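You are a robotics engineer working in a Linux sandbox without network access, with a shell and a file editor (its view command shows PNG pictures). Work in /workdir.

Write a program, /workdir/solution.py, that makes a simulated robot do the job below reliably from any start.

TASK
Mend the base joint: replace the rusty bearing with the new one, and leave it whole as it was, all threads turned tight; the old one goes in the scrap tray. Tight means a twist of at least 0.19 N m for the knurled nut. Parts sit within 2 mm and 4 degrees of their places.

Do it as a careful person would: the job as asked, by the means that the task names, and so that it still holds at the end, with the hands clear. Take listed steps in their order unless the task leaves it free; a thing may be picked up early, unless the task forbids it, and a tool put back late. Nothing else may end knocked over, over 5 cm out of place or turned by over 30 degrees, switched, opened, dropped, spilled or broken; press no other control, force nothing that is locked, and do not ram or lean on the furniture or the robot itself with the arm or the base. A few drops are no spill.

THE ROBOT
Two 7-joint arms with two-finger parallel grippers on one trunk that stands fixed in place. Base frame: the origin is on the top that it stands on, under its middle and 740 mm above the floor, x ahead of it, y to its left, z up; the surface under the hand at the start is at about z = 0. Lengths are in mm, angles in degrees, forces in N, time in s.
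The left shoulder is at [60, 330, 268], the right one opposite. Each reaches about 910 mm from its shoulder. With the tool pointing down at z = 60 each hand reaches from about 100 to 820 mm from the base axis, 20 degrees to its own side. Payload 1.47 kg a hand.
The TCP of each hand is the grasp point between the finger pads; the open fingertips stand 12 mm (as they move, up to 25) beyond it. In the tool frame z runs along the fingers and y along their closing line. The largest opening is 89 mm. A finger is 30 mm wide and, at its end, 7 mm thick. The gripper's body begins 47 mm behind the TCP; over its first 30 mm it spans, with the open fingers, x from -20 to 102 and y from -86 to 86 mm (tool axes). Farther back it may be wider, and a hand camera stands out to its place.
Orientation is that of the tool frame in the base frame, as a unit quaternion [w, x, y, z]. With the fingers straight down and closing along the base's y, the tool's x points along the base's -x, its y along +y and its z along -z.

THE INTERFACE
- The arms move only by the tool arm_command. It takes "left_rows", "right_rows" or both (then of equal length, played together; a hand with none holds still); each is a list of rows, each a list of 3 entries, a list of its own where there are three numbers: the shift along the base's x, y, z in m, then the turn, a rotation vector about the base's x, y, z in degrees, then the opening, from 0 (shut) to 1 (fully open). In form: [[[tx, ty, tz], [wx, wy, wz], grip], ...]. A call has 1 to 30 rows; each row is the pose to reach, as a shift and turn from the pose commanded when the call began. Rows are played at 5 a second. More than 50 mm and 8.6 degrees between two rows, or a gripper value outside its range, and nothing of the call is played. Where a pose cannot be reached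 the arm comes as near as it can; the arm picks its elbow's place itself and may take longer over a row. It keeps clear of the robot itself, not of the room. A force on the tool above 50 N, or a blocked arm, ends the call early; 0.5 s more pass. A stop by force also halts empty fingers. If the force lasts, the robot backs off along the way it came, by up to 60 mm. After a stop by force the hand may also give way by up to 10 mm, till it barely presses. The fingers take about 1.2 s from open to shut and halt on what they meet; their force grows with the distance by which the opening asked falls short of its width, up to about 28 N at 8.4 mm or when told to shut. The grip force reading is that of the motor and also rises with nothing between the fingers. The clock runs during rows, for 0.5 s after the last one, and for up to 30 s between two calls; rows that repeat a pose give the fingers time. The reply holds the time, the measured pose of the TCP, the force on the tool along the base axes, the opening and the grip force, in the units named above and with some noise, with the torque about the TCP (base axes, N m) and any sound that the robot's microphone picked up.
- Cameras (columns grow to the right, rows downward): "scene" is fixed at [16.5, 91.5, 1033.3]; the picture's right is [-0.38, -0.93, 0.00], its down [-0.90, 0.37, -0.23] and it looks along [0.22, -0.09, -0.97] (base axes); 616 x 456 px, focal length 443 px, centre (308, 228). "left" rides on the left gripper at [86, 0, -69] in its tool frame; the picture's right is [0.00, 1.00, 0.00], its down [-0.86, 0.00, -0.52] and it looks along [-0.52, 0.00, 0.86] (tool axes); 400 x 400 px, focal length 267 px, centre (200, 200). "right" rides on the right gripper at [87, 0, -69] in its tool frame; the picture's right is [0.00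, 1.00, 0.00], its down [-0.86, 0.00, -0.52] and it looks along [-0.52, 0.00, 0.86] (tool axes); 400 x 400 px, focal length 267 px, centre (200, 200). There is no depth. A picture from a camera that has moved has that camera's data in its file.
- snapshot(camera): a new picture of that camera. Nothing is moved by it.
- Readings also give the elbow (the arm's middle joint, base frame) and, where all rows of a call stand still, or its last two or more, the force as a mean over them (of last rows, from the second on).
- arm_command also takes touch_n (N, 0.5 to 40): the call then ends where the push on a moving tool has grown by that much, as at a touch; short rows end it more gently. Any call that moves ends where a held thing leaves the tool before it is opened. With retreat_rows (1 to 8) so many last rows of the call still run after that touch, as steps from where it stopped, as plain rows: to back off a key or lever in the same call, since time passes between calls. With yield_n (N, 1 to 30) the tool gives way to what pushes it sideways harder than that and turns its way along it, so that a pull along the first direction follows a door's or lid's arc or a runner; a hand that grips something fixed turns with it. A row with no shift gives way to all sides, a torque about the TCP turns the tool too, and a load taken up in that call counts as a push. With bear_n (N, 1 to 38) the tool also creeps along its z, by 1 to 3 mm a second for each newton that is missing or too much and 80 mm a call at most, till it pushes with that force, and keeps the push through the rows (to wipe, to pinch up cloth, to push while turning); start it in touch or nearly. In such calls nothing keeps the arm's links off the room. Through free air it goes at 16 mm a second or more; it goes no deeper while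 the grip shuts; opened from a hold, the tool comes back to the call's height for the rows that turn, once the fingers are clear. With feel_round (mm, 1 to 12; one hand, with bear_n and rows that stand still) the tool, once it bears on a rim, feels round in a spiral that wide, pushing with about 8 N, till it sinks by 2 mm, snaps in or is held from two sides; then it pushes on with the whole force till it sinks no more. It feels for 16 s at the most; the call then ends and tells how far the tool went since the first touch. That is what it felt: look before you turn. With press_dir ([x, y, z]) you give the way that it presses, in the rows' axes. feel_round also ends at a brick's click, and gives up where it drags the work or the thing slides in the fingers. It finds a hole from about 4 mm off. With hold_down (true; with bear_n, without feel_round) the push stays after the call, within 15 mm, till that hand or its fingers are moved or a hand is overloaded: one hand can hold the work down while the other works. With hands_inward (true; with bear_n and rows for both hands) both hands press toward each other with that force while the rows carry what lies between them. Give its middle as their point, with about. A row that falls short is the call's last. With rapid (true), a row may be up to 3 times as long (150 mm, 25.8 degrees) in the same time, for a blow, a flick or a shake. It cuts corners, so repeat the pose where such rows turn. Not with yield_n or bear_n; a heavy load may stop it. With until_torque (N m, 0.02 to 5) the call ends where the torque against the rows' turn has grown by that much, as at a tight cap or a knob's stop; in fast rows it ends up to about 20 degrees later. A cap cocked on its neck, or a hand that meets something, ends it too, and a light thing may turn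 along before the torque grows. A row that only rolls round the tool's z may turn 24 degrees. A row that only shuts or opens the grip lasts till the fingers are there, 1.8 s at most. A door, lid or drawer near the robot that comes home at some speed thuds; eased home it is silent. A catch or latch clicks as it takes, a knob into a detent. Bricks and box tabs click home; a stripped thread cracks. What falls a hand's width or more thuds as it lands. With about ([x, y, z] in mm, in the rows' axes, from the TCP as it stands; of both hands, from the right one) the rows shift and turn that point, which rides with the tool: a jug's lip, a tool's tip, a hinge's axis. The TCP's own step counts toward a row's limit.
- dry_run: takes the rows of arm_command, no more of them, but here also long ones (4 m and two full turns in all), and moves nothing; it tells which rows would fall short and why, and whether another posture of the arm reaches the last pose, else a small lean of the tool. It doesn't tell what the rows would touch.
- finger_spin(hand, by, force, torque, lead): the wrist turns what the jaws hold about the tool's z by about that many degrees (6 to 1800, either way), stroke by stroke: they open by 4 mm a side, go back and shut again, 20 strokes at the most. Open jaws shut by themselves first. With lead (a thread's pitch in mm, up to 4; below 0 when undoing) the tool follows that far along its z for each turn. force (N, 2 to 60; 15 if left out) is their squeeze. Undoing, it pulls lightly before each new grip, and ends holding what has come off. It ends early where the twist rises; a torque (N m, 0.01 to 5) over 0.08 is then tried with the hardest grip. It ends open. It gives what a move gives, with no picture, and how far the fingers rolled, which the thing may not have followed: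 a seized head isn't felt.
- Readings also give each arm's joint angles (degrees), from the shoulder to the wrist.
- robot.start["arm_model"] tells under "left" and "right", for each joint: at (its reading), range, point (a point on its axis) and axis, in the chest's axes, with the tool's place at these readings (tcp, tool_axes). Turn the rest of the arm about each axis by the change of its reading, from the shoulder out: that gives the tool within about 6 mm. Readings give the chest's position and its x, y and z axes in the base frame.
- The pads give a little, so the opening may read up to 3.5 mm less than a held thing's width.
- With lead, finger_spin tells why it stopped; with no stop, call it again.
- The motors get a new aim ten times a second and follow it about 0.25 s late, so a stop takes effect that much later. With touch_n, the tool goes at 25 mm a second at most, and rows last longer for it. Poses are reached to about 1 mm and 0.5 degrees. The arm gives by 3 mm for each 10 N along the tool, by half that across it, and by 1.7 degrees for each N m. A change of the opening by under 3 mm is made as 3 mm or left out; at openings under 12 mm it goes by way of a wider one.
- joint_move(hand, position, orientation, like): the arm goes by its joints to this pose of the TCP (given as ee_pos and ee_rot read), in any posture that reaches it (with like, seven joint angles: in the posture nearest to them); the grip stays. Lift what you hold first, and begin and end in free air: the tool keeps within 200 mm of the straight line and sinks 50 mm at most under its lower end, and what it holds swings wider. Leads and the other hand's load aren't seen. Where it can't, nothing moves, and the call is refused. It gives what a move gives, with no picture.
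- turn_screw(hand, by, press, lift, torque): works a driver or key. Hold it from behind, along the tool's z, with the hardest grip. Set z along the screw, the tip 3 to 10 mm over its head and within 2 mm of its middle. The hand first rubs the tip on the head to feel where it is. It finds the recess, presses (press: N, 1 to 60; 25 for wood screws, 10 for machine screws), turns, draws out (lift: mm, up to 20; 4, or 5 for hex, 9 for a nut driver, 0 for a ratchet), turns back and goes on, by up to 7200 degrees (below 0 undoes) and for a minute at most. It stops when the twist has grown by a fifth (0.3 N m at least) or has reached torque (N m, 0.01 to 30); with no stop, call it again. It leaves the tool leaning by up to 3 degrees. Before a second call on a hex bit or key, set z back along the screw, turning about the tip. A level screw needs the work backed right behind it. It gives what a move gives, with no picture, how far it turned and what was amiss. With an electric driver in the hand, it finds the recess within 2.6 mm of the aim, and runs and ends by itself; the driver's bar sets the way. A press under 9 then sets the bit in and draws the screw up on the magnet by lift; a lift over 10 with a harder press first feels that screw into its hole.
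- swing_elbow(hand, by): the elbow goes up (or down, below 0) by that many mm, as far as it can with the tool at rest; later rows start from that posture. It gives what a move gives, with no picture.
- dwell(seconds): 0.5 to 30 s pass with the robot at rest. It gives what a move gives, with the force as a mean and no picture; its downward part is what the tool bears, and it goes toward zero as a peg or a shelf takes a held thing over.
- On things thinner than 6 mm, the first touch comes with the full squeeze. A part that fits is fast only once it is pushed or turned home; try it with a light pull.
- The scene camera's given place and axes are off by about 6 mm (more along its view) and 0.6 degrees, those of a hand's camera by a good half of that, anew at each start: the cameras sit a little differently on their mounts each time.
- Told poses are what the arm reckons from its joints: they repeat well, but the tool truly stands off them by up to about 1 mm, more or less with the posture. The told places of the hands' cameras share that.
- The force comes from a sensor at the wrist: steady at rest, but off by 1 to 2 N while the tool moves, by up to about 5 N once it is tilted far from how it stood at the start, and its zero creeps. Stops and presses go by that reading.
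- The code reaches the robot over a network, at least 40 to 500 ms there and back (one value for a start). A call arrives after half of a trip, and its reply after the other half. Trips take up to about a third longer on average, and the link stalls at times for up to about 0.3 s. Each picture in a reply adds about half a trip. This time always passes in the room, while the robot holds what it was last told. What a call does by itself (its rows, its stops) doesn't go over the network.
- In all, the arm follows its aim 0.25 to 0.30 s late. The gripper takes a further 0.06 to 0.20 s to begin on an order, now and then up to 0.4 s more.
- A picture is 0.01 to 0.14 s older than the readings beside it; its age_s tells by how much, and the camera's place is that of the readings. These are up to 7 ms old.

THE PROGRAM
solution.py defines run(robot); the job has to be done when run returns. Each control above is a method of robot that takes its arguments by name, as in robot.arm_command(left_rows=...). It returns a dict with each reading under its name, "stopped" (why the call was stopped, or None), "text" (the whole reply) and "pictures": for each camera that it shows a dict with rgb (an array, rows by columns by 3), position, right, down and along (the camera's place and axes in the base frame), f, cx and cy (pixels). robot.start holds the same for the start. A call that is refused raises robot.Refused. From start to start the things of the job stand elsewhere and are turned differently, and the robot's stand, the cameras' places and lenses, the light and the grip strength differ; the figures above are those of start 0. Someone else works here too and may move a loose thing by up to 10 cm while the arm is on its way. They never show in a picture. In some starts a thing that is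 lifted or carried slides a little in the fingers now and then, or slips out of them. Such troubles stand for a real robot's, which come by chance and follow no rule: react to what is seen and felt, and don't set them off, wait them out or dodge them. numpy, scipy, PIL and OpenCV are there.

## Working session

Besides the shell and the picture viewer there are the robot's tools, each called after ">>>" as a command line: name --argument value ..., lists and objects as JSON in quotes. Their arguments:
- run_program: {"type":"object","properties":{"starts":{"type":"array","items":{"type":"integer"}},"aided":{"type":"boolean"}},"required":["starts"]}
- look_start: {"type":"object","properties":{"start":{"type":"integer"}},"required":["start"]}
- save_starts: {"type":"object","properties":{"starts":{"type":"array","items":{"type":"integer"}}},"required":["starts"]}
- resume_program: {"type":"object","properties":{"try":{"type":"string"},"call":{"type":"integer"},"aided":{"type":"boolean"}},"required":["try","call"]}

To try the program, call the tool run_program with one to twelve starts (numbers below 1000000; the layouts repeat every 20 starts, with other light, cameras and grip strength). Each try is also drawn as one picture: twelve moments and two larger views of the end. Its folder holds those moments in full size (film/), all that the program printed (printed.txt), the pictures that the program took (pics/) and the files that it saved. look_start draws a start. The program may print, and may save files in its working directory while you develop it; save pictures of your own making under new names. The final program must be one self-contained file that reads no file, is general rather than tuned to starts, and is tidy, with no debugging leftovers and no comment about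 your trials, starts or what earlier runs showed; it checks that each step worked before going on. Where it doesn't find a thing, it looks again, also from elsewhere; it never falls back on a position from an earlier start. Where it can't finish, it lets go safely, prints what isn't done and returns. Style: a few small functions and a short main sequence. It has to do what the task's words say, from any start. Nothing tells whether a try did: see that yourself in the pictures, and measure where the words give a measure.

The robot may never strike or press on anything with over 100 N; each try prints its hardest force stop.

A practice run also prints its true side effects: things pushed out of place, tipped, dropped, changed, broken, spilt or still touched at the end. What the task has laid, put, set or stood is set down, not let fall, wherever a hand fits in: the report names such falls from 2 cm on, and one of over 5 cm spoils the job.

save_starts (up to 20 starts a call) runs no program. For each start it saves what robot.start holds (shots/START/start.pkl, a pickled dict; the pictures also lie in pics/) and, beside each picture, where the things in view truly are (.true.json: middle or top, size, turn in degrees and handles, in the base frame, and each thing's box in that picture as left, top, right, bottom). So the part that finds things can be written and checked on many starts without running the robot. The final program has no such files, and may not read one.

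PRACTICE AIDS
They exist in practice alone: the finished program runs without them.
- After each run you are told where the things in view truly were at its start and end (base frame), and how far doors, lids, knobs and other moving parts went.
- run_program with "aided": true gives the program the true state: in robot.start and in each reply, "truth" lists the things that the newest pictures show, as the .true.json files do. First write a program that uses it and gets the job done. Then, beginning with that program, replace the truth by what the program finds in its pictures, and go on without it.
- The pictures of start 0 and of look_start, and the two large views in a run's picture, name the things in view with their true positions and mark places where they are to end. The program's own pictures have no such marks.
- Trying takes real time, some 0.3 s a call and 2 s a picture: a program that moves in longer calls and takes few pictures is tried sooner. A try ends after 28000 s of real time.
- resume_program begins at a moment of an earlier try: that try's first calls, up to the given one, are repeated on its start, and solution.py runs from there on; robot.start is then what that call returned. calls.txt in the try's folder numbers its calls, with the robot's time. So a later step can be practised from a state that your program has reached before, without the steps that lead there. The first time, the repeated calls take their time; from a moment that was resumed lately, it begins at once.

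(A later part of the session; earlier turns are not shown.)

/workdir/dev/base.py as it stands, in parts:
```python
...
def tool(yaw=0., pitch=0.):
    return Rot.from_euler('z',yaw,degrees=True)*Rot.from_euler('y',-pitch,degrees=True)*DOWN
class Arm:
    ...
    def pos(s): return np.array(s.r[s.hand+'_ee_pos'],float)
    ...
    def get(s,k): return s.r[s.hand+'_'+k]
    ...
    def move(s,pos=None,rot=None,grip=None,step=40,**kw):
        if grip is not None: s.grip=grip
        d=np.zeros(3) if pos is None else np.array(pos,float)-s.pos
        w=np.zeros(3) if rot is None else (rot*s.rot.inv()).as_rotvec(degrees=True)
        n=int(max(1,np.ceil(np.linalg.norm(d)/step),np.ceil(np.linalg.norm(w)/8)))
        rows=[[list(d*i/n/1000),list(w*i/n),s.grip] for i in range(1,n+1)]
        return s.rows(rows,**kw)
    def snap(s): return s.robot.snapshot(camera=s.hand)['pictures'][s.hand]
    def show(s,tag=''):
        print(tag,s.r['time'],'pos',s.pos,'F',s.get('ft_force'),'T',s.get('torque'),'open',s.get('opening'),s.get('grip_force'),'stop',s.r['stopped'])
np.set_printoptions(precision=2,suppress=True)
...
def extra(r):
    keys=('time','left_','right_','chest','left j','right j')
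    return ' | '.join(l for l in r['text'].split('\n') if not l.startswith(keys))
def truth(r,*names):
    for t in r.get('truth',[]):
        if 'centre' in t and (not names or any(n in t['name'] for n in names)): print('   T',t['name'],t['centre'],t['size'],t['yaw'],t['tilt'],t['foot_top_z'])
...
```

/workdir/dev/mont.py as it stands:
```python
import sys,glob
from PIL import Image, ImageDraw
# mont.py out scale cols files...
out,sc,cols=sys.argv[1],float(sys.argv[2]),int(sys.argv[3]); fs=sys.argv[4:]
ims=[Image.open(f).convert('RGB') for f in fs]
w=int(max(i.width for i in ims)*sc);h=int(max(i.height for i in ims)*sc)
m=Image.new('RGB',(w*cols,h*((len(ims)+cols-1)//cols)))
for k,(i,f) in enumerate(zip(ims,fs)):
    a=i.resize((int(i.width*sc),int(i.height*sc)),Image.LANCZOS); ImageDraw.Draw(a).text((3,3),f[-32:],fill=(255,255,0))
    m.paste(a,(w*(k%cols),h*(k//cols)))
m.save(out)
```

>>> resume_program --try "005_start0" --call 53 --aided true

```text
start 0: the program ran to its end; ended at 385 s after 68 calls; force stops 0; side effects: none; picture: runs/006_start0/film.png
truly, at the start (base frame, mm): new bearing middle [170.0, 210.0, 7.0], turned 60.0 degrees; turntable plate middle [310.0, 80.0, 103.0], turned -90.0 degrees; knurled nut middle [310.0, 80.0, 117.0], turned -90.0 degrees; dust cap middle [310.0, 80.0, 132.0], turned -90.0 degrees; joint scrap top [407.0, -160.0, 4.0], turned -86.0 degrees; base joint leaflet middle [591.0, 15.0, 133.0], turned -84.0 degrees; scrap tray middle [407.0, -160.0, 11.0], turned -86.0 degrees
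truly, at the end (base frame, mm): new bearing middle [170.0, 210.0, 7.0], turned 60.0 degrees; brass spacer middle [400.0, 220.0, 5.0], turned -90.0 degrees; turntable plate middle [410.0, 301.0, 8.0], turned -90.0 degrees; knurled nut middle [250.0, 260.0, 6.0], turned -104.0 degrees; rusty bearing middle [310.0, 80.0, 59.0], turned -90.0 degrees; joint scrap top [407.0, -160.0, 4.0], turned -86.0 degrees; scrap tray middle [407.0, -160.0, 11.0], turned -86.0 degrees; base joint leaflet middle [591.0, 15.0, 133.0], turned -84.0 degrees
.0]
   T turntable plate [410.0, 299.0, 8.0] [100.0, 100.0, 15.0] -90.0 0 [0.0, 15.0]
   T knurled nut [250.0, 260.0, 6.0] [36.0, 36.0, 12.0] -104.0 0 [0.0, 13.0]
   T brass spacer [310.0, 80.0, 71.0] [29.0, 29.0, 10.0] -90.0 0 [66.0, 76.0]
   T turntable plate [410.0, 299.0, 8.0] [100.0, 100.0, 15.0] -90.0 0 [0.0, 15.0]
   T knurled nut [250.0, 260.0, 6.0] [36.0, 36.0, 12.0] -104.0 0 [0.0, 13.0]
   T rusty bearing [310.0, 80.0, 59.0] [47.0, 47.0, 14.0] -90.0 0 [52.0, 66.0]
at spacer 355.4 pos [309.7  79.7  92.5] F [-0.9, 0.0, 0.2] T [0.0, -0.12, 0.0] open 49.2 0.0 stop None 
shut 357.1 pos [309.7  79.9  92.6] F [-0.7, 0.4, 0.2] T [0.03, -0.09, 0.0] open 28.7 27.9 stop None 
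up 358.7 pos [309.4  80.2  94.8] F [-0.8, -0.1, -0.6] T [0.02, -0.11, 0.0] open 28.7 28.1 stop None 
up 359.8 pos [309.6  79.8  97.6] F [-0.8, -0.1, -0.5] T [0.02, -0.12, 0.0] open 28.7 28.1 stop None 
up 361.0 pos [309.6  80.  100.4] F [-0.7, -0.2, -0.2] T [0.06, -0.11, 0.0] open 28.7 28.1 stop None 
up 362.2 pos [309.6  80.1 102.3] F [-0.8, -0.1, -1.2] T [0.03, -0.12, 0.0] open 28.7 27.7 stop None 
 365.1 pos [309.9  79.9 200.6] F [-0.8, -0.5, -0.5] T [0.06, -0.12, 0.0] open 28.7 28.0 stop None 
   T brass spacer [310.0, 79.0, 179.0] [29.0, 29.0, 10.0] -90.0 0 [174.0, 184.0]
down 371.1 pos [399.5 220.1  26.7] F [-1.1, -0.3, 0.3] T [0.05, -0.14, 0.0] open 28.7 27.6 stop stopped in row 1 (left hand): the force on the tool changed by as much as was asked; the commanded pose now lies on the row's line, as far along as the tool got stopped in row 1 (left hand): the force on the tool changed by as much as was asked; the commanded pose now lies on the row's line, as far along as the tool got
   T brass spacer [400.0, 220.0, 5.0] [29.0, 29.0, 10.0] -90.0 0 [0.0, 10.0]
   T toothed pulley [301.0, 369.0, 12.0] [86.0, 86.0, 24.0] -86.0 0 [0.0, 24.0]
   T turntable plate [410.0, 301.0, 8.0] [100.0, 100.0, 15.0] -90.0 0 [0.0, 15.0]
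   T rusty bearing [310.0, 80.0, 59.0] [47.0, 47.0, 14.0] -90.0 0 [52.0, 66.0]
   T rusty bearing [310.0, 80.0, 59.0] [47.0, 47.0, 14.0] -90.0 0 [52.0, 66.0]
palm 384.2 pos [309.8  79.7  82.5] F [-2.0, 1.6, 1.6] T [-0.11, -0.18, 0.0] open 62.0 0.0 stop stopped in row 1 (left hand): the force on the tool changed by as much as was asked; the commanded pose now lies on the row's line, as far along as the tool got stopped in row 1 (left hand): the force on the tool changed by as much as was asked; the commanded pose now lies on the row's line, as far along as the tool got
```

```bash
cd /workdir; head -42 runs/006_start0/printed.txt | cut -c1-130;  python3 dev/mont.py /tmp/m.png 1.0 4 $(ls runs/006_start0/pics/*left.png | tail -16)
```

```text
down 292.2 pos [249.6 260.2  27.3] F [-1.0, -0.3, 0.3] T [0.03, -0.06, 0.01] open 34.6 28.4 stop stopped in row 1 (left hand): the
   T toothed pulley [310.0, 80.0, 88.0] [86.0, 86.0, 24.0] -90.0 0 [76.0, 100.0]
   T turntable plate [310.0, 80.0, 103.0] [100.0, 100.0, 15.0] -90.0 0 [95.0, 110.0]
   T knurled nut [250.0, 260.0, 6.0] [36.0, 36.0, 12.0] -104.0 0 [0.0, 13.0]
   T rusty bearing [310.0, 80.0, 59.0] [47.0, 47.0, 14.0] -90.0 0 [52.0, 66.0]
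   T turntable plate [310.0, 80.0, 103.0] [100.0, 100.0, 15.0] -90.0 0 [95.0, 110.0]
   T knurled nut [250.0, 260.0, 6.0] [36.0, 36.0, 12.0] -104.0 0 [0.0, 13.0]
at plate 301.7 pos [310.3  80.4 124.9] F [-0.5, -0.4, 0.0] T [0.06, -0.08, 0.0] open 71.3 0.0 stop None 
shut 304.0 pos [310.3  80.3 125. ] F [-0.6, -0.3, 0.1] T [0.05, -0.08, 0.0] open 50.2 27.6 stop None 
up 305.7 pos [310.1  80.7 126.3] F [-0.7, -0.4, -1.9] T [0.06, -0.1, 0.0] open 50.2 27.5 stop None 
up 306.9 pos [310.2  80.6 129.2] F [-0.5, -0.3, -1.6] T [0.04, -0.06, 0.01] open 50.2 27.2 stop None 
up 308.0 pos [310.   80.8 132.7] F [-0.5, -0.1, -1.5] T [0.0, -0.07, 0.0] open 50.2 27.7 stop None 
up 309.1 pos [310.3  80.7 135.2] F [-0.8, -0.2, -1.7] T [0.03, -0.11, 0.0] open 50.2 27.2 stop None 
 311.4 pos [309.7  80.1 199.5] F [-0.5, -0.3, -1.6] T [0.05, -0.08, 0.0] open 50.2 27.7 stop None 
   T turntable plate [309.0, 80.0, 177.0] [100.0, 100.0, 15.0] -90.0 0 [169.0, 185.0]
down 317.6 pos [409.8 299.1  29.9] F [-0.4, -0.2, -1.8] T [0.02, -0.06, 0.0] open 50.2 27.2 stop stopped in row 1 (left hand): the
   T turntable plate [410.0, 299.0, 8.0] [100.0, 100.0, 15.0] -90.0 0 [0.0, 15.0]
   T toothed pulley [310.0, 80.0, 88.0] [86.0, 86.0, 24.0] -90.0 0 [76.0, 100.0]
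   T turntable plate [410.0, 299.0, 8.0] [100.0, 100.0, 15.0] -90.0 0 [0.0, 15.0]
   T knurled nut [250.0, 260.0, 6.0] [36.0, 36.0, 12.0] -104.0 0 [0.0, 13.0]
at pulley 328.9 pos [309.4  79.6 110.3] F [-1.0, 0.1, -0.3] T [-0.02, -0.14, 0.01] open 71.6 0.0 stop None 
shut 331.2 pos [309.4  79.9 110.4] F [-0.9, -0.1, 0.2] T [0.03, -0.12, 0.0] open 47.9 27.5 stop None 
up 332.8 pos [309.3  80.1 112.7] F [-0.5, 0.2, -0.3] T [-0.03, -0.07, 0.0] open 47.9 27.4 stop None 
up 333.9 pos [309.2  80.  115. ] F [-1.2, 0.0, -0.7] T [0.0, -0.18, 0.0] open 47.9 27.1 stop None 
up 335.0 pos [309.3  80.2 117.6] F [-1.0, 0.1, -1.7] T [-0.01, -0.14, 0.0] open 47.9 27.2 stop None 
up 336.2 pos [309.5  80.  121. ] F [-0.1, -0.1, -0.9] T [0.04, 0.0, 0.0] open 47.9 27.4 stop None 
 338.7 pos [309.6  79.8 199.6] F [-0.6, -0.3, -1.3] T [0.03, -0.09, 0.0] open 47.9 26.4 stop None 
   T toothed pulley [310.0, 80.0, 176.0] [86.0, 86.0, 24.0] -86.0 0 [164.0, 188.0]
down 345.4 pos [300.8 369.7  35.8] F [-0.5, -0.3, 0.4] T [0.05, -0.1, 0.0] open 47.5 28.3 stop stopped in row 1 (left hand): the f
   T toothed pulley [301.0, 369.0, 12.0] [86.0, 86.0, 24.0] -86.0 0 [0.0, 24.0]
   T turntable plate [410.0, 299.0, 8.0] [100.0, 100.0, 15.0] -90.0 0 [0.0, 15.0]
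   T knurled nut [250.0, 260.0, 6.0] [36.0, 36.0, 12.0] -104.0 0 [0.0, 13.0]
   T brass spacer [310.0, 80.0, 71.0] [29.0, 29.0, 10.0] -90.0 0 [66.0, 76.0]
   T turntable plate [410.0, 299.0, 8.0] [100.0, 100.0, 15.0] -90.0 0 [0.0, 15.0]
   T knurled nut [250.0, 260.0, 6.0] [36.0, 36.0, 12.0] -104.0 0 [0.0, 13.0]
   T rusty bearing [310.0, 80.0, 59.0] [47.0, 47.0, 14.0] -90.0 0 [52.0, 66.0]
at spacer 355.4 pos [309.7  79.7  92.5] F [-0.9, 0.0, 0.2] T [0.0, -0.12, 0.0] open 49.2 0.0 stop None 
shut 357.1 pos [309.7  79.9  92.6] F [-0.7, 0.4, 0.2] T [0.03, -0.09, 0.0] open 28.7 27.9 stop None 
up 358.7 pos [309.4  80.2  94.8] F [-0.8, -0.1, -0.6] T [0.02, -0.11, 0.0] open 28.7 28.1 stop None 
up 359.8 pos [309.6  79.8  97.6] F [-0.8, -0.1, -0.5] T [0.02, -0.12, 0.0] open 28.7 28.1 stop None 
up 361.0 pos [309.6  80.  100.4] F [-0.7, -0.2, -0.2] T [0.06, -0.11, 0.0] open 28.7 28.1 stop None 
up 362.2 pos [309.6  80.1 102.3] F [-0.8, -0.1, -1.2] T [0.03, -0.12, 0.0] open 28.7 27.7 stop None 
```

View /tmp/m.png

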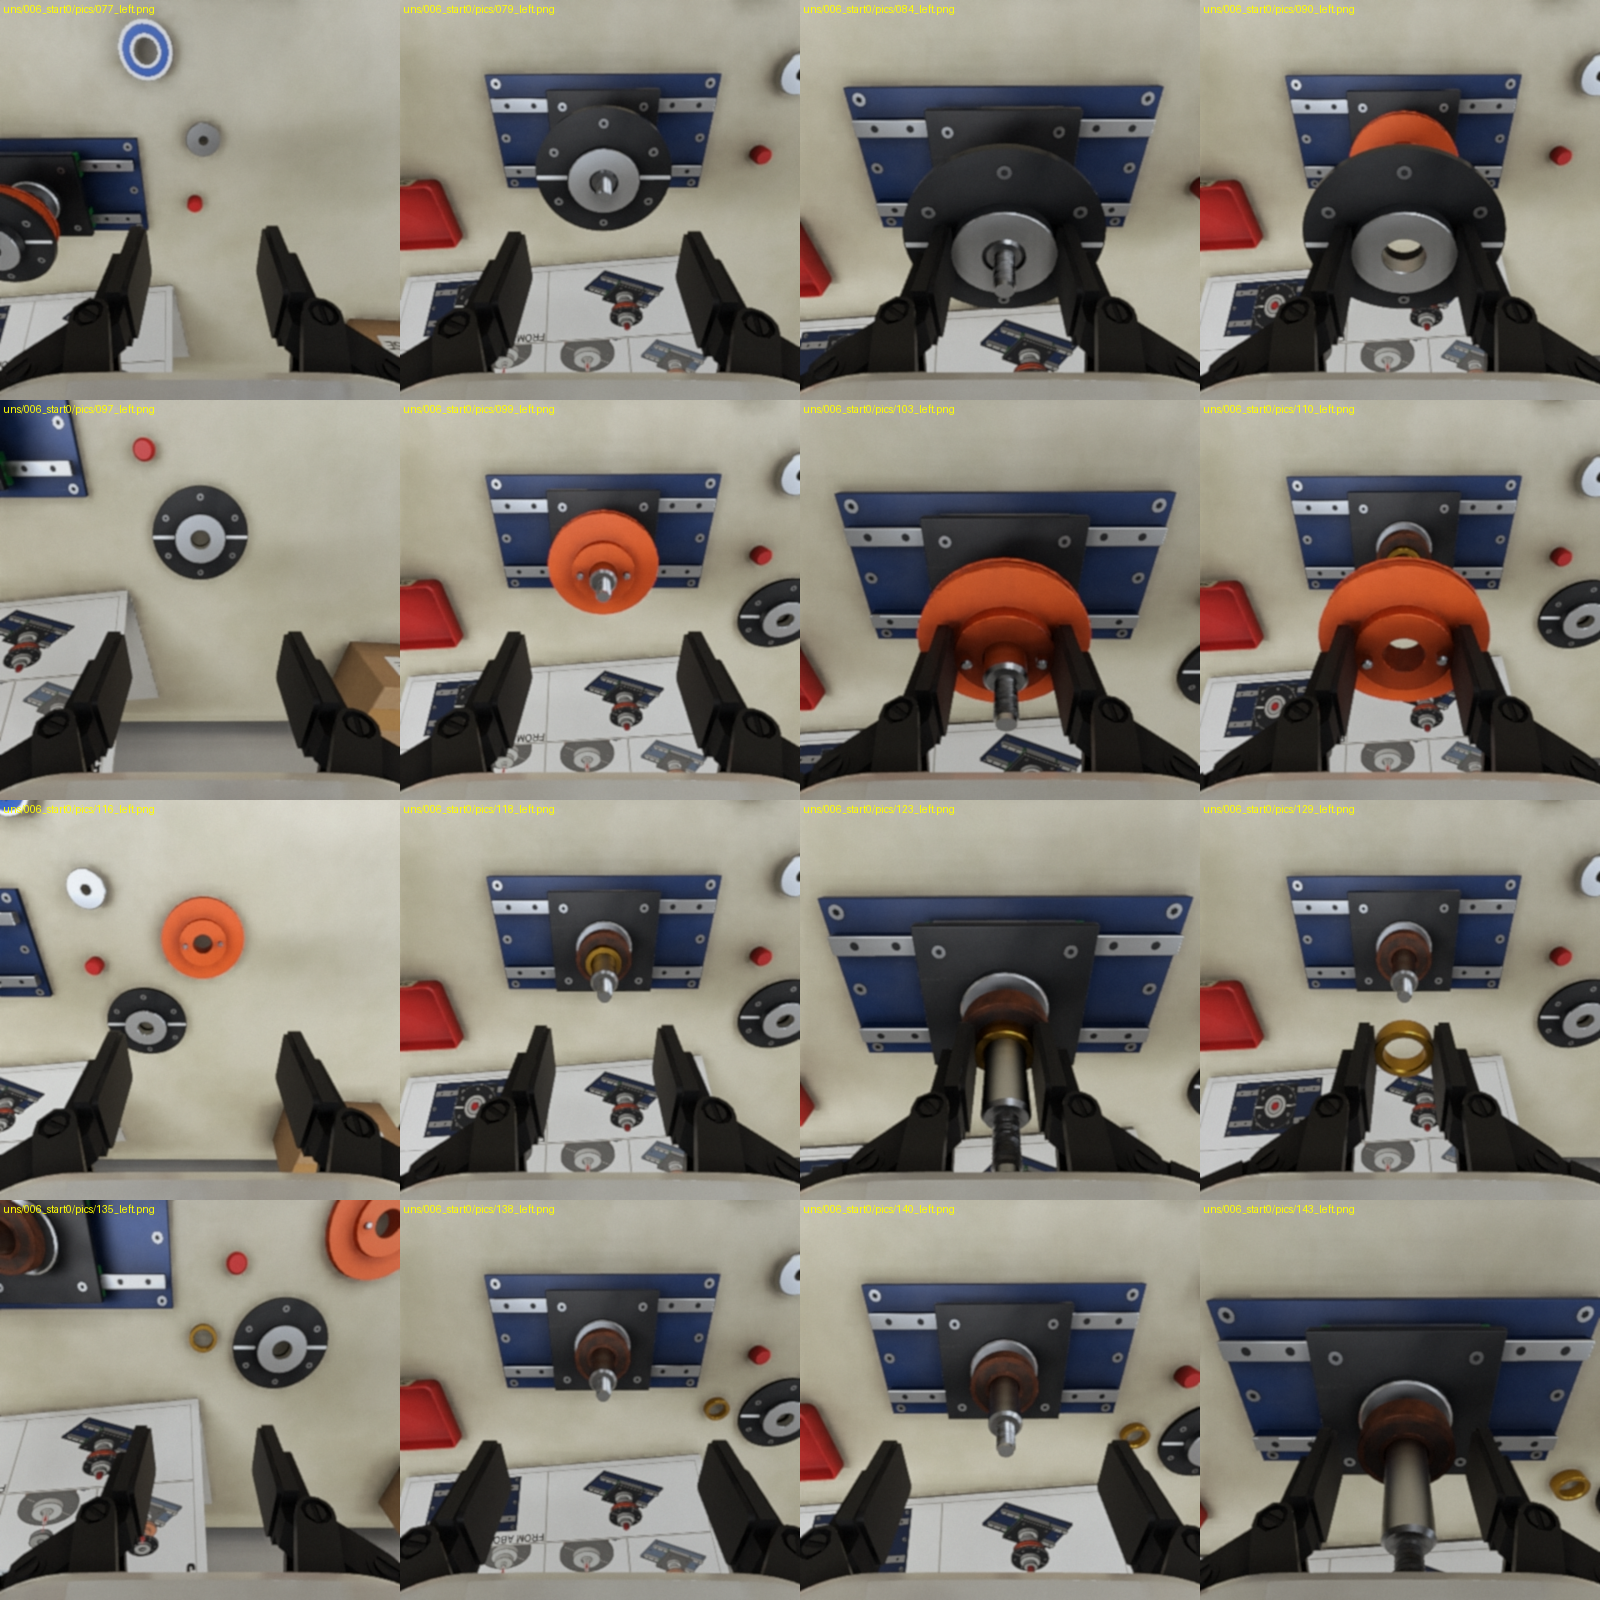

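```bash
cd /workdir; tail -3 runs/006_start0/calls.txt; cat >> dev/base.py <<'E'
def _show(s,tag=''):
    print(tag,s.r['time'],'pos',s.pos,'F',s.get('ft_force'),'T',s.get('torque'),'open',s.get('opening'),s.get('grip_force'),'STOP' if s.r['stopped'] else '',extra(s.r).replace('the force on the tool changed by as much as was asked; the commanded pose now lies on the row\'s line, as far along as the tool got','touch'))
Arm.show=_show
E
cat > dev/t1.py <<'E'
def run(robot):
    L=Arm(robot,'left'); R=Arm(robot,'right')
    J=np.array([310,80,0.])
    L.move(J+[0,0,84.5]); L.show()
    L.move(grip=0); L.show('shut'); L.snap()
    for i in range(8):
        L.move(L.pos+[0,0,1.5]); L.show('up')
    L.move(J+[0,0,200],step=10); L.show(); truth(robot.snapshot(camera='left'),'rusty')
    L.move([407,-160,200]); L.move([407,-160,50]); L.move([407,-160,30],touch_n=3); L.show('down'); L.move(grip=.65); L.move([407,-160,200]); truth(robot.snapshot(camera='left'),'rusty')
    L.move([170,210,200],grip=.8); L.show(); L.move([170,210,31.5]); L.show(); L.move(grip=0); L.show('shut'); L.move([170,210,200]); truth(robot.snapshot(camera='left'),'new')
    L.move(J+[0,0,200]); L.move(J+[0,0,170]); L.show(); truth(robot.snapshot(camera='left'),'new')
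    L.move(J+[0,0,84.5],touch_n=4); L.show('touch'); truth(robot.snapshot(camera='left'),'new')
E
cat dev/base.py dev/t1.py > solution.py
```

```text
119 382.2 s arm_command
120 384.2 s arm_command
121 384.6 s snapshot
```

>>> resume_program --try "006_start0" --call 121 --aided true

```text
start 0: the program ran to its end; ended at 430 s after 29 calls; force stops 0; side effects: none; picture: runs/007_start0/film.png
truly, at the start (base frame, mm): new bearing middle [170.0, 210.0, 7.0], turned 60.0 degrees; turntable plate middle [310.0, 80.0, 103.0], turned -90.0 degrees; knurled nut middle [310.0, 80.0, 117.0], turned -90.0 degrees; dust cap middle [310.0, 80.0, 132.0], turned -90.0 degrees; joint scrap top [407.0, -160.0, 4.0], turned -86.0 degrees; base joint leaflet middle [591.0, 15.0, 133.0], turned -84.0 degrees; scrap tray middle [407.0, -160.0, 11.0], turned -86.0 degrees
truly, at the end (base frame, mm): new bearing middle [170.0, 210.0, 7.0], turned 60.0 degrees; brass spacer middle [400.0, 219.0, 5.0], turned -84.0 degrees; toothed pulley middle [301.0, 370.0, 12.0], turned -90.0 degrees; turntable plate middle [410.0, 301.0, 8.0], turned -90.0 degrees; knurled nut middle [250.0, 260.0, 6.0], turned -104.0 degrees; dust cap middle [330.0, 250.0, 8.0], turned -90.0 degrees; rusty bearing middle [407.0, -161.0, 11.0], turned -90.0 degrees; joint scrap top [407.0, -160.0, 4.0], turned -86.0 degrees; base joint leaflet middle [591.0, 15.0, 133.0], turned -84.0 degrees; scrap tray middle [407.0, -160.0, 11.0], turned -86.0 degrees
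 386.3 pos [309.6  79.8  84.6] F [-0.9, -0.3, -0.2] T [0.04, -0.14, 0.0] open 61.7 0.1  
shut 388.6 pos [309.8  79.7  84.7] F [-0.9, -0.1, -0.1] T [0.03, -0.14, 0.0] open 46.9 26.8  
up 390.3 pos [309.5  80.   85.4] F [-1.2, 0.3, -1.5] T [-0.04, -0.16, -0.01] open 46.9 27.0  
up 391.4 pos [309.5  80.   87.4] F [-0.8, 0.0, -1.1] T [0.0, -0.11, 0.0] open 46.9 27.5  
up 392.6 pos [309.7  80.2  88.9] F [-0.8, -0.3, -1.4] T [0.03, -0.12, 0.0] open 46.9 27.2  
up 393.7 pos [309.5  80.   90.7] F [-1.0, -0.5, -1.4] T [0.06, -0.15, 0.0] open 46.9 27.5  
up 394.8 pos [309.5  80.   91.7] F [-0.7, -0.2, -1.0] T [0.03, -0.11, 0.0] open 46.9 27.5  
up 396.1 pos [309.6  80.1  93.5] F [-0.3, -0.1, -1.1] T [0.0, -0.05, 0.0] open 46.9 27.1  
up 397.1 pos [309.4  79.9  95.1] F [-0.7, 0.2, -1.5] T [-0.03, -0.11, 0.0] open 46.9 26.9  
up 398.2 pos [309.3  80.   96.3] F [-0.1, 0.4, -1.3] T [-0.07, -0.01, 0.0] open 46.9 27.0  
 401.4 pos [310.2  80.3 200.7] F [-0.7, -0.1, -1.6] T [0.0, -0.11, 0.0] open 46.9 27.5  
   T rusty bearing [310.0, 80.0, 175.0] [47.0, 47.0, 14.0] -90.0 0 [168.0, 182.0]
down 408.1 pos [ 407.4 -161.2   36.7] F [-0.5, -0.3, -0.1] T [0.01, -0.12, 0.0] open 46.9 27.4 STOP stopped in row 1 (left hand): touch
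   T rusty bearing [407.0, -161.0, 11.0] [47.0, 47.0, 14.0] -90.0 0 [4.0, 18.0]
 415.9 pos [169.8 209.1 200.8] F [-0.7, 0.0, -0.3] T [-0.01, -0.11, 0.0] open 71.3 0.1  
 419.3 pos [171.4 209.8  59.9] F [-0.6, -0.2, 0.0] T [0.03, -0.09, 0.01] open 71.3 0.1  left hand out of reach, approached as far as the arm can: row 5 (row 5: joint 2, 4 at its end (1 is at the shoulder); short by 29.0 mm and 0.0 degrees)
shut 421.4 pos [171.2 209.7  59.8] F [-0.6, 0.1, -0.5] T [-0.02, -0.08, 0.0] open 0.0 22.7  
   T new bearing [170.0, 210.0, 7.0] [47.0, 47.0, 14.0] 60.0 0 [0.0, 14.0]
 426.9 pos [310.5  79.8 169.8] F [-0.6, -0.2, -0.2] T [0.02, -0.08, 0.0] open 0.0 23.1  
   T new bearing [170.0, 210.0, 7.0] [47.0, 47.0, 14.0] 60.0 0 [0.0, 14.0]
touch 429.3 pos [309.3  80.2 153.8] F [-0.6, 0.3, 1.0] T [0.04, -0.06, 0.0] open 0.0 22.5 STOP stopped in row 1 (left hand): touch
   T new bearing [170.0, 210.0, 7.0] [47.0, 47.0, 14.0] 60.0 0 [0.0, 14.0]
```

```bash
cd /workdir; tail -12 runs/007_start0/calls.txt; cat > dev/t1.py <<'E'
def run(robot):
    L=Arm(robot,'left'); R=Arm(robot,'right')
    J=np.array([310,80,0.])
    L.move([450,400,300])
    print(R.move([170,210,200],tool(60),grip=.8)['text']); R.show(); R.snap(); R.move([170,210,60]); R.move([170,210,31.5]); R.show(); R.move(grip=0); R.show('shut'); robot.snapshot(camera='scene'); R.move([170,210,200]); truth(robot.snapshot(camera='right'),'new')
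    R.move(J+[0,0,200]); R.move(J+[0,0,170]); R.show(); truth(robot.snapshot(camera='right'),'new')
    for off in [(0,0),(1,0),(0,1),(2,0),(0,-2),(-3,0)]:
        print(off)
        R.move(J+[*off,145]); R.move(J+[*off,143]); R.show()
        R.move(J+[*off,90],touch_n=6); R.show('touch')
        R.move(R.pos+[0,0,30]); 
    R.move(J+[0,0,145]); R.move(J+[0,0,143]);R.move(J+[0,0,80],touch_n=6); R.show('touch'); truth(robot.snapshot(camera='right'),'new')
    R.move(grip=.65); R.move(J+[0,0,200]); truth(robot.snapshot(camera='right'),'new')
    R.move([300,-300,300],tool(0))
E
cat dev/base.py dev/t1.py > solution.py
```

```text
139 411.5 s arm_command
140 411.9 s snapshot
141 415.9 s arm_command
142 419.3 s arm_command
143 421.4 s arm_command
144 423.2 s arm_command
145 423.6 s snapshot
146 425.8 s arm_command
147 426.9 s arm_command
148 427.2 s snapshot
149 429.3 s arm_command
150 429.7 s snapshot
```

>>> resume_program --try "007_start0" --call 140 --aided true

```text
start 0: the program ran to its end; ended at 483 s after 44 calls; force stops 0; side effects: joint rusty was dropped, not set down; picture: runs/008_start0/film.png
truly, at the start (base frame, mm): new bearing middle [170.0, 210.0, 7.0], turned 60.0 degrees; turntable plate middle [310.0, 80.0, 103.0], turned -90.0 degrees; knurled nut middle [310.0, 80.0, 117.0], turned -90.0 degrees; dust cap middle [310.0, 80.0, 132.0], turned -90.0 degrees; joint scrap top [407.0, -160.0, 4.0], turned -86.0 degrees; base joint leaflet middle [591.0, 15.0, 133.0], turned -84.0 degrees; scrap tray middle [407.0, -160.0, 11.0], turned -86.0 degrees
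truly, at the end (base frame, mm): new bearing middle [310.0, 80.0, 59.0], turned 60.0 degrees; brass spacer middle [400.0, 219.0, 5.0], turned -84.0 degrees; toothed pulley middle [301.0, 370.0, 12.0], turned -90.0 degrees; turntable plate middle [410.0, 301.0, 8.0], turned -90.0 degrees; knurled nut middle [250.0, 260.0, 6.0], turned -104.0 degrees; dust cap middle [330.0, 250.0, 8.0], turned -90.0 degrees; rusty bearing middle [350.0, -111.0, 7.0], turned -129.0 degrees; joint scrap top [409.0, -191.0, 4.0], turned -72.0 degrees; scrap tray middle [409.0, -191.0, 11.0], turned -72.0 degrees; grease carton middle [615.0, 570.0, 40.0], turned -94.0 degrees
.0, 410.1, 552.0]
right_ee_pos: [168.8, 209.9, 199.5]
right_ee_rot: [0.0, -0.498, 0.867, -0.003]
right_ft_force: [0.3, -0.1, -0.1]
right_torque: [0.0, 0.04, -0.01]
right_opening: 71.0
right_grip_force: 0.0
right_joint angles: [54.8, 18.8, 27.3, 99.9, -9.7, 63.9, -154.5]
right_elbow: [120.0, -203.1, 530.0]
right joints allow a turn about the tool's z of: [70.0, -20.0]
chest position: [-0.1, 0.1, 268.1]
chest axes: [[1.0, 0.0001, 0.0], [-0.0001, 1.0, 0.0], [0.0, 0.0, 1.0]]
 420.1 pos [168.8 209.9 199.5] F [0.3, -0.1, -0.1] T [0.0, 0.04, -0.01] open 71.0 0.0  
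 423.8 pos [170.7 210.1  31.3] F [-0.2, 0.0, 0.0] T [-0.01, -0.04, 0.0] open 71.0 0.1  
shut 426.8 pos [170.5 210.   31.8] F [0.2, 0.9, 1.2] T [0.03, 0.0, -0.01] open 46.9 26.7  
   T new bearing [170.0, 209.0, 175.0] [47.0, 47.0, 14.0] 60.0 0 [168.0, 182.0]
 433.0 pos [310.1  80.4 169. ] F [0.0, -0.1, -0.9] T [0.01, 0.01, -0.01] open 46.9 26.7  
   T new bearing [310.0, 79.0, 144.0] [47.0, 47.0, 14.0] 60.0 0 [137.0, 152.0]
(0, 0)
 436.0 pos [310.9  79.7 143.9] F [-0.3, -0.1, -1.5] T [0.0, -0.05, 0.0] open 46.9 27.1  
touch 439.1 pos [310.   81.   90.8] F [1.1, 4.0, -0.3] T [0.06, -0.02, 0.01] open 46.9 26.5  
(1, 0)
 442.6 pos [310.8  80.7 143.3] F [-0.1, -0.2, -1.2] T [0.02, -0.02, -0.01] open 46.9 26.5  
touch 445.7 pos [310.4  80.8  90.9] F [-2.0, 3.2, 0.1] T [0.02, 0.01, 0.0] open 46.9 26.8  
(0, 1)
 449.2 pos [309.7  81.1 142.8] F [0.2, -0.1, -1.3] T [0.01, 0.02, -0.01] open 46.9 26.7  
touch 452.4 pos [310.   80.7  89.7] F [-0.2, -0.1, -1.0] T [0.0, -0.05, 0.0] open 46.9 27.6  
(2, 0)
 455.8 pos [312.   80.2 142.8] F [-0.1, -0.1, -1.2] T [0.0, -0.03, 0.0] open 46.9 27.1  
touch 458.8 pos [310.4  81.1  90.3] F [-3.5, 2.0, -0.4] T [0.04, 0.07, 0.0] open 46.9 26.9  
(0, -2)
 462.1 pos [310.5  77.9 143.1] F [0.1, 0.0, -1.4] T [-0.01, 0.01, -0.01] open 46.9 26.7  
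touch 463.6 pos [310.   77.8 140.6] F [-0.1, 0.2, -0.9] T [0.0, 0.01, 0.0] open 46.9 27.1 STOP stopped in row 1 (right hand): touch
(-3, 0)
 466.9 pos [307.7  79.6 142.9] F [-0.1, 0.0, -0.9] T [0.0, -0.02, 0.0] open 46.9 27.0  
touch 468.9 pos [309.6  80.8 126. ] F [2.6, 1.6, -0.8] T [0.06, -0.06, -0.01] open 46.9 27.0 STOP stopped in row 2 (right hand): touch
touch 476.0 pos [310.1  80.9  83.9] F [0.0, 0.6, 0.9] T [-0.03, 0.01, -0.01] open 46.9 27.1 STOP stopped in row 2 (right hand): touch
   T new bearing [310.0, 80.0, 59.0] [47.0, 47.0, 14.0] 60.0 0 [52.0, 66.0]
   T new bearing [310.0, 80.0, 59.0] [47.0, 47.0, 14.0] 60.0 0 [52.0, 66.0]
```

View /workdir/runs/008_start0/film.png

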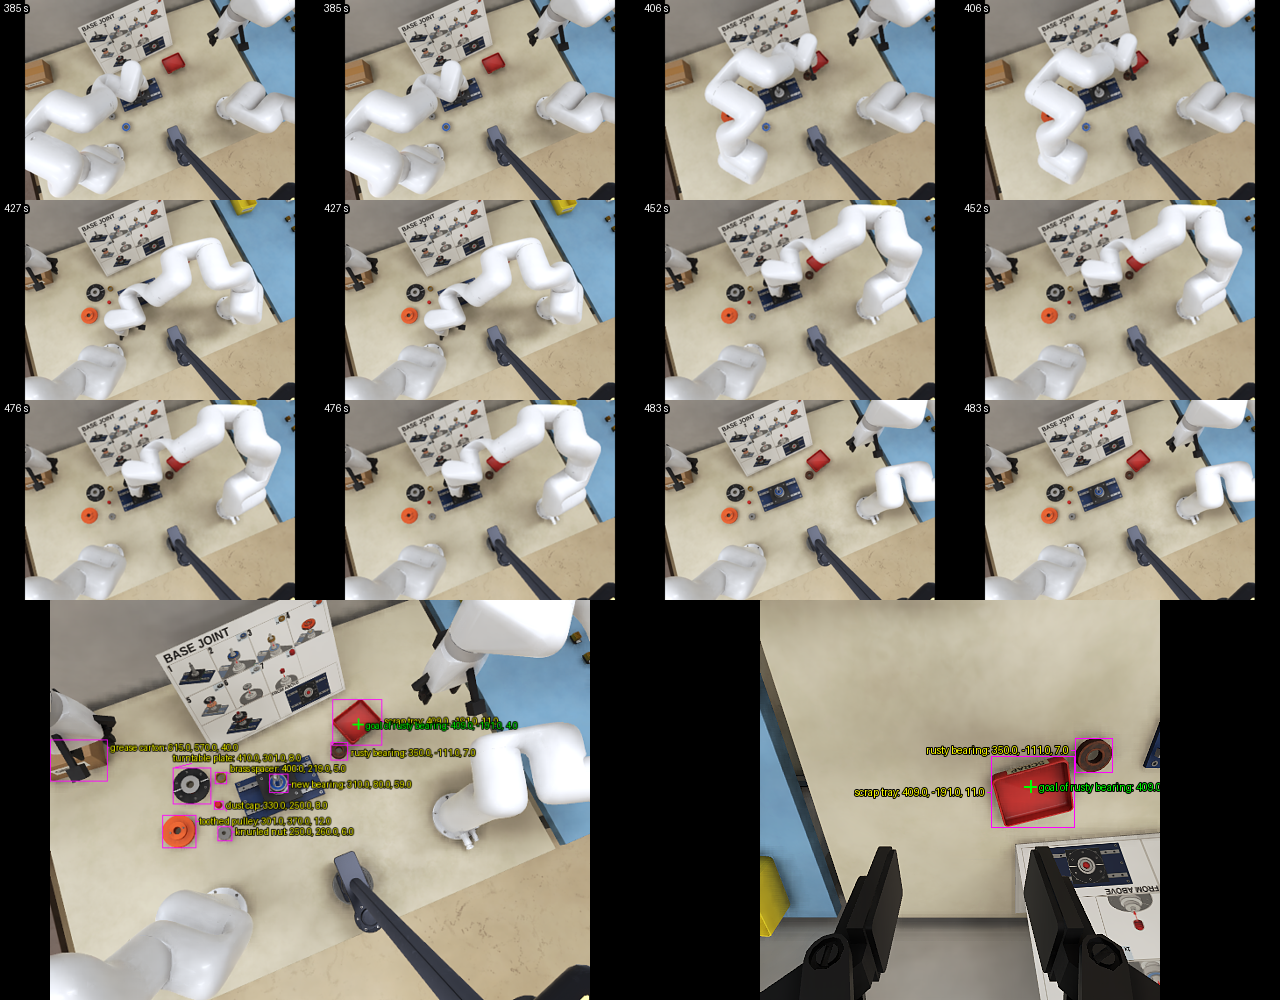

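```bash
cd /workdir; head -12 runs/008_start0/printed.txt; sed -n 132,150p runs/008_start0/calls.txt; ls runs/008_start0/film runs/008_start0/pics
```

```text
time: 420.1
left_ee_pos: [449.9, 398.1, 299.6]
left_ee_rot: [0.003, -0.001, 1.0, 0.001]
left_ft_force: [-1.0, -0.3, -0.4]
left_torque: [0.02, -0.15, 0.0]
left_opening: 57.1
left_grip_force: 0.1
left_joint angles: [41.0, -23.5, -42.6, 121.5, -16.3, 76.5, -175.3]
left_elbow: [22.0, 410.1, 552.0]
right_ee_pos: [168.8, 209.9, 199.5]
right_ee_rot: [0.0, -0.498, 0.867, -0.003]
right_ft_force: [0.3, -0.1, -0.1]
132 398.2 s arm_command
133 401.4 s arm_command
134 401.8 s snapshot
135 403.9 s arm_command
136 405.6 s arm_command
137 407.3 s arm_command
138 409.4 s arm_command
139 411.4 s arm_command
140 411.7 s snapshot
141 416.2 s arm_command
142 420.1 s arm_command
143 420.5 s snapshot
144 422.5 s arm_command
145 423.8 s arm_command
146 426.8 s arm_command
147 427.2 s snapshot
148 429.3 s arm_command
149 429.6 s snapshot
150 431.9 s arm_command
runs/008_start0/film:
00_385s.png
01_385s.png
02_406s.png
03_406s.png
04_427s.png
05_427s.png
06_452s.png
07_452s.png
08_476s.png
09_476s.png
10_483s.png
11_483s.png

runs/008_start0/pics:
166_left.json
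166_left.png
169_right.json
169_right.png
173_scene.json
173_scene.png
175_right.json
175_right.png
178_right.json
178_right.png
207_right.json
207_right.png
211_right.json
211_right.png
```

```bash
cd /workdir; sed -n 132,141p runs/007_start0/calls.txt; ls runs/007_start0/pics | grep png; python3 dev/mont.py /tmp/m.png 1.0 3 runs/008_start0/pics/166_left.png runs/007_start0/pics/16[0-9]_left.png runs/008_start0/film/02_406s.png runs/008_start0/pics/173_scene.png; cat runs/008_start0/pics/166_left.json
```

```text
132 398.2 s arm_command
133 401.4 s arm_command
134 401.8 s snapshot
135 404.4 s arm_command
136 406.3 s arm_command
137 408.1 s arm_command
138 409.6 s arm_command
139 411.5 s arm_command
140 411.9 s snapshot
141 415.9 s arm_command
144_left.png
147_left.png
158_left.png
164_left.png
170_left.png
173_left.png
175_left.png
{"position": [295.8, -100.5, 269.1], "right": [-0.0003, 1.0, 0.0012], "down": [0.8527, -0.0005, 0.5224], "along": [0.5224, 0.0013, -0.8527], "f": 266.6, "cx": 200.0, "cy": 200.0, "age_s": 0.114}
```

View /tmp/m.png

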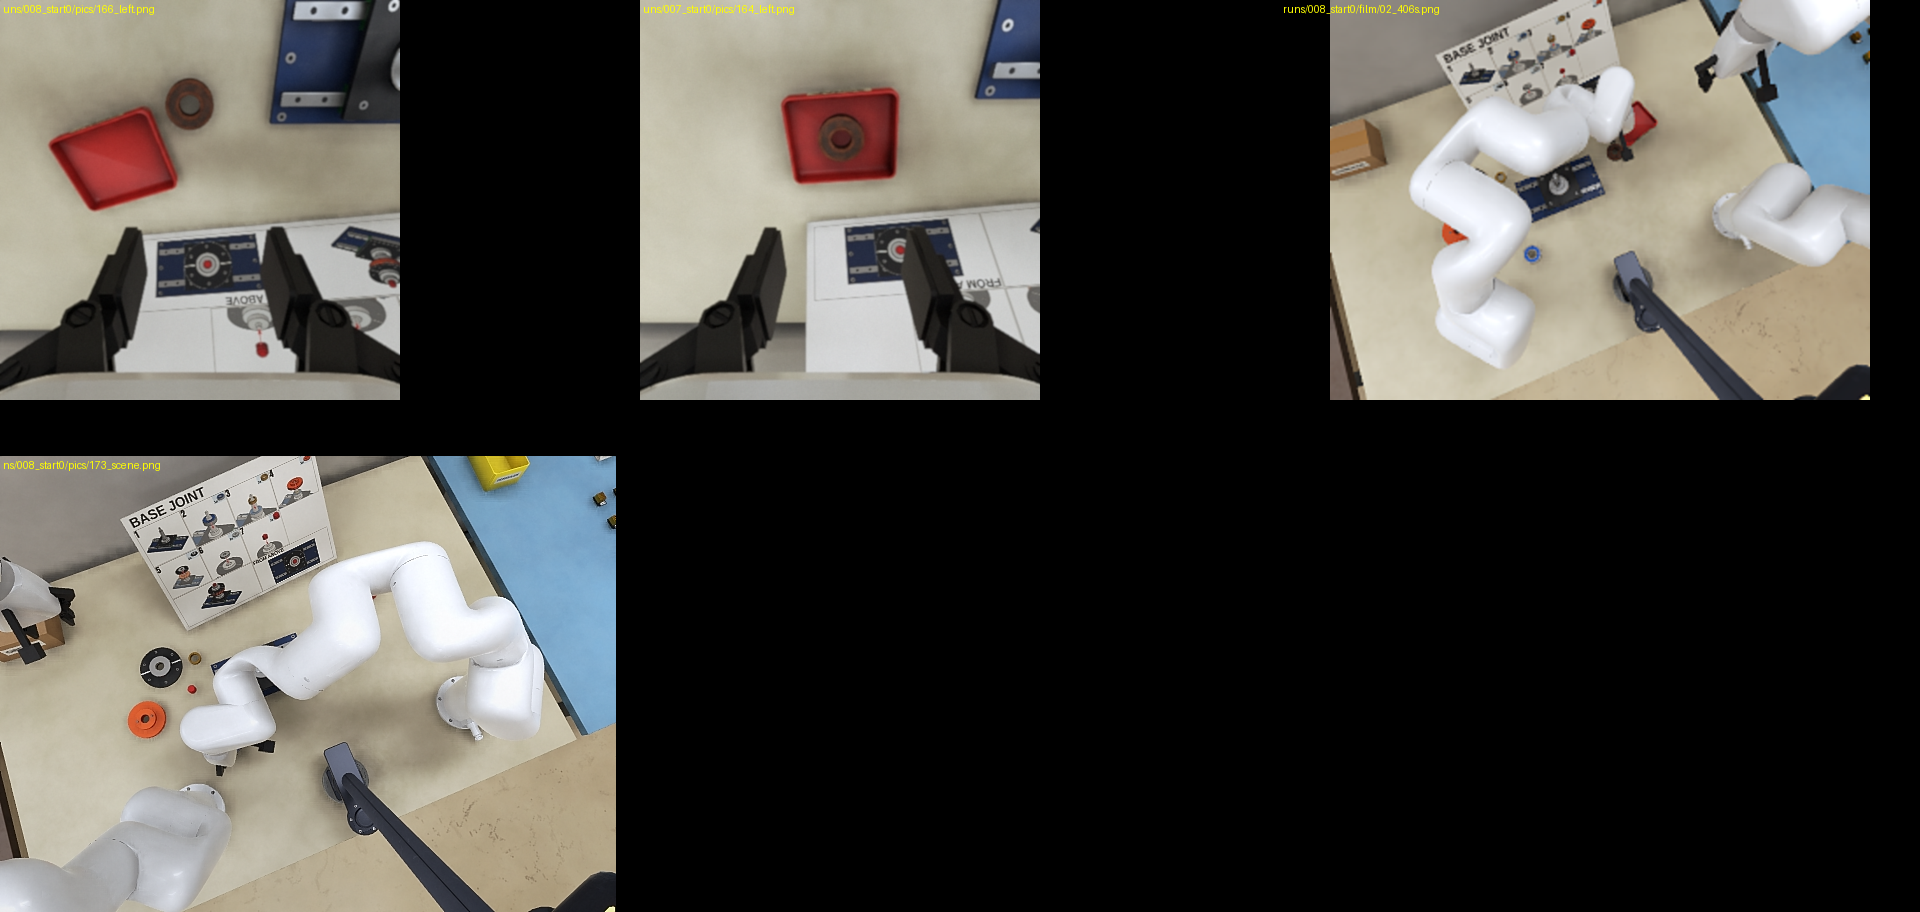

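```bash
cd /workdir; tail -1 runs/008_start0/calls.txt; cat > dev/t1.py <<'E'
def run(robot):
    L=Arm(robot,'left'); R=Arm(robot,'right')
    J=np.array([310,80,0.])
    def where(name):
        r=robot.snapshot(camera='left')
        for t in r['truth']:
            if name in t['name']: return t
    for name,p,zp,zj,g in [('spacer',(400,220),27,93,.5),('pulley',(301,370),35,111,.7),('plate',(410,301),30,125,.75),('nut',(250,260),26.5,147,.6)]:
        L.move([*p,200],tool(0),grip=g); t=where(name); print(t); p=t['centre'][:2]
        yaw=t['yaw']+90 if name in('pulley','plate') else 0
        L.move([*p,zp+20],tool(yaw)); L.move([*p,zp]); L.move(grip=0); L.show('shut'); L.move([*p,190]); L.move(J+[0,0,190],tool(0)); print(where(name))
        L.move(J+[0,0,175]); L.show()
        L.move(J+[0,0,zj-5],touch_n=6); L.show('touch'); print(where(name))
        if name=='nut': break
        L.move(grip=g); L.move(J+[0,0,200]); print(where(name))
E
cat dev/base.py dev/t1.py > solution.py
```

```text
184 483.0 s arm_command
```

>>> resume_program --try "008_start0" --call 184 --aided true

```text
start 0: the program ran to its end; ended at 571 s after 53 calls; force stops 0; side effects: joint nut is still touched; joint rusty was dropped, not set down; picture: runs/009_start0/film.png
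truly, at the start (base frame, mm): new bearing middle [170.0, 210.0, 7.0], turned 60.0 degrees; turntable plate middle [310.0, 80.0, 103.0], turned -90.0 degrees; knurled nut middle [310.0, 80.0, 117.0], turned -90.0 degrees; dust cap middle [310.0, 80.0, 132.0], turned -90.0 degrees; joint scrap top [407.0, -160.0, 4.0], turned -86.0 degrees; base joint leaflet middle [591.0, 15.0, 133.0], turned -84.0 degrees; scrap tray middle [407.0, -160.0, 11.0], turned -86.0 degrees
truly, at the end (base frame, mm): new bearing middle [219.0, 172.0, 7.0], turned 61.0 degrees; turntable plate middle [310.0, 80.0, 89.0], turned -90.0 degrees; knurled nut middle [310.0, 80.0, 126.0], turned -105.0 degrees; dust cap middle [330.0, 250.0, 8.0], turned -90.0 degrees; rusty bearing middle [350.0, -111.0, 7.0], turned -129.0 degrees; joint scrap top [409.0, -191.0, 4.0], turned -72.0 degrees; base joint leaflet middle [591.0, 15.0, 133.0], turned -84.0 degrees; scrap tray middle [409.0, -191.0, 11.0], turned -72.0 degrees
ize': [29.0, 29.0, 10.0], 'yaw': -82.0, 'tilt': 0, 'foot_top_z': [52.0, 62.0]}
{'name': 'toothed pulley', 'centre': [301.0, 370.0, 12.0], 'size': [86.0, 86.0, 24.0], 'yaw': -90.0, 'tilt': 0, 'foot_top_z': [0.0, 24.0]}
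shut 515.6 pos [301.2 370.6  34.8] F [-1.1, -0.4, 0.8] T [0.06, -0.15, 0.02] open 47.9 27.6  
{'name': 'toothed pulley', 'centre': [310.0, 80.0, 168.0], 'size': [86.0, 86.0, 24.0], 'yaw': -90.0, 'tilt': 0, 'foot_top_z': [155.0, 180.0]}
 523.4 pos [309.5  79.3 174.8] F [-0.5, -0.7, -0.8] T [0.09, -0.08, 0.0] open 47.9 26.8  
touch 527.1 pos [310.2  79.8 106.2] F [-0.7, 0.0, -0.6] T [-0.02, -0.11, 0.0] open 47.9 27.7  
{'name': 'toothed pulley', 'centre': [310.0, 80.0, 84.0], 'size': [86.0, 86.0, 24.0], 'yaw': -90.0, 'tilt': 0, 'foot_top_z': [71.0, 96.0]}
{'name': 'toothed pulley', 'centre': [310.0, 80.0, 74.0], 'size': [86.0, 86.0, 24.0], 'yaw': -90.0, 'tilt': 0, 'foot_top_z': [62.0, 86.0]}
{'name': 'turntable plate', 'centre': [410.0, 301.0, 8.0], 'size': [100.0, 100.0, 15.0], 'yaw': -90.0, 'tilt': 0, 'foot_top_z': [0.0, 15.0]}
shut 540.3 pos [409.8 301.1  30.2] F [-0.8, -0.3, 0.5] T [-0.02, -0.03, -0.01] open 50.2 27.4  
{'name': 'turntable plate', 'centre': [310.0, 81.0, 167.0], 'size': [100.0, 100.0, 15.0], 'yaw': -90.0, 'tilt': 1, 'foot_top_z': [159.0, 175.0]}
 547.7 pos [309.7  79.3 174.7] F [-0.6, -0.2, -1.8] T [0.02, -0.1, 0.0] open 50.2 27.5  
touch 550.7 pos [310.4  79.8 120.4] F [-0.5, -0.3, -1.2] T [0.04, -0.07, 0.0] open 50.2 27.6  
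{'name': 'turntable plate', 'centre': [310.0, 80.0, 98.0], 'size': [100.0, 100.0, 15.0], 'yaw': -90.0, 'tilt': 1, 'foot_top_z': [90.0, 106.0]}
{'name': 'turntable plate', 'centre': [310.0, 80.0, 89.0], 'size': [100.0, 100.0, 15.0], 'yaw': -90.0, 'tilt': 0, 'foot_top_z': [81.0, 96.0]}
{'name': 'knurled nut', 'centre': [250.0, 260.0, 6.0], 'size': [36.0, 36.0, 12.0], 'yaw': -104.0, 'tilt': 0, 'foot_top_z': [0.0, 13.0]}
shut 562.4 pos [250.5 259.5  26.5] F [-0.7, -0.2, 0.3] T [0.0, -0.09, 0.0] open 34.6 27.2  
{'name': 'knurled nut', 'centre': [310.0, 80.0, 170.0], 'size': [36.0, 36.0, 12.0], 'yaw': -105.0, 'tilt': 0, 'foot_top_z': [163.0, 176.0]}
 567.8 pos [309.7  80.1 175.3] F [-1.0, -1.1, -0.8] T [0.13, -0.17, 0.01] open 34.6 27.3  
touch 570.3 pos [309.9  80.3 146.4] F [0.0, -0.2, 0.5] T [0.07, -0.01, 0.01] open 34.6 27.4 STOP stopped in row 1 (left hand): touch
{'name': 'knurled nut', 'centre': [310.0, 80.0, 126.0], 'size': [36.0, 36.0, 12.0], 'yaw': -105.0, 'tilt': 0, 'foot_top_z': [120.0, 132.0]}
```

```bash
cd /workdir; cat > dev/t1.py <<'E'
def run(robot):
    L=Arm(robot,'left'); R=Arm(robot,'right')
    R.move([300,-300,350])
    J=np.array([360,30,0.])
    aim=L.pos.copy(); yaw=0.
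    def go(p,y=None,g=None,step=40,hold=0,**kw):
        nonlocal aim,yaw
        if g is not None: L.grip=g
        d=np.array(p)-aim; dy=0 if y is None else y-yaw
        pure=np.linalg.norm(d[:2])<1e-6 and abs(d[2])<8
        n=int(max(1,np.ceil(np.linalg.norm(d)/step),np.ceil(abs(dy)/(kw.pop('ts',8)))))
        rows=[[list(d*i/n/1000),[0,0,dy*i/n],L.grip] for i in range(1,n+1)]
        rows+=rows[-1:]*hold
        L.rows(rows,**kw); aim=np.array(p,float); yaw+=dy
        return L.pos-aim, (L.rot*tool(yaw).inv()).as_rotvec(degrees=True)
    print(go(J+[0,0,230],130,.45))
    for k in range(3): print('still',go(aim))
    for p in [(0,200,100),(0,0,230),(0,0,170),(0,0,165),(0,0,160),(1,0,160),(0,0,160),(0,1,160),(0,0,160),(0,0,151)]:
        if p[2]==100: go(J+[0,200,230])
        if p[2]==230: go(J+[0,200,230])
        print(p,go(J+p)); print('   still',go(aim,hold=3))
    go(aim,g=0); go(J+[0,0,200],step=10); go(J+[-100,200,200]); go(J+[-100,200,27]); go(aim,g=.45); go(J+[-100,200,200]); go(J+[0,0,200],20,.55)
    z=137
    go(J+[0,0,z])
    for k in range(13):
        go(aim,g=0); L.show('shut')
        for j in range(2):
            z+=.5
            go(J+[0,0,z+.5],yaw+120,ts=20); L.show(' turn')
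        go(J+[0,0,z+2.5],hold=1); L.show(' pull'); f=L.get('ft_force')[2]
        if f>-2.5: break
        go(J+[0,0,z]); go(aim,g=.55); go(aim,yaw-240,ts=24)
    go(J+[0,0,170],step=10); truth(robot.snapshot(camera='left'),'nut','plate')
E
cat dev/base.py dev/t1.py > solution.py
```

```text
(no output)
```

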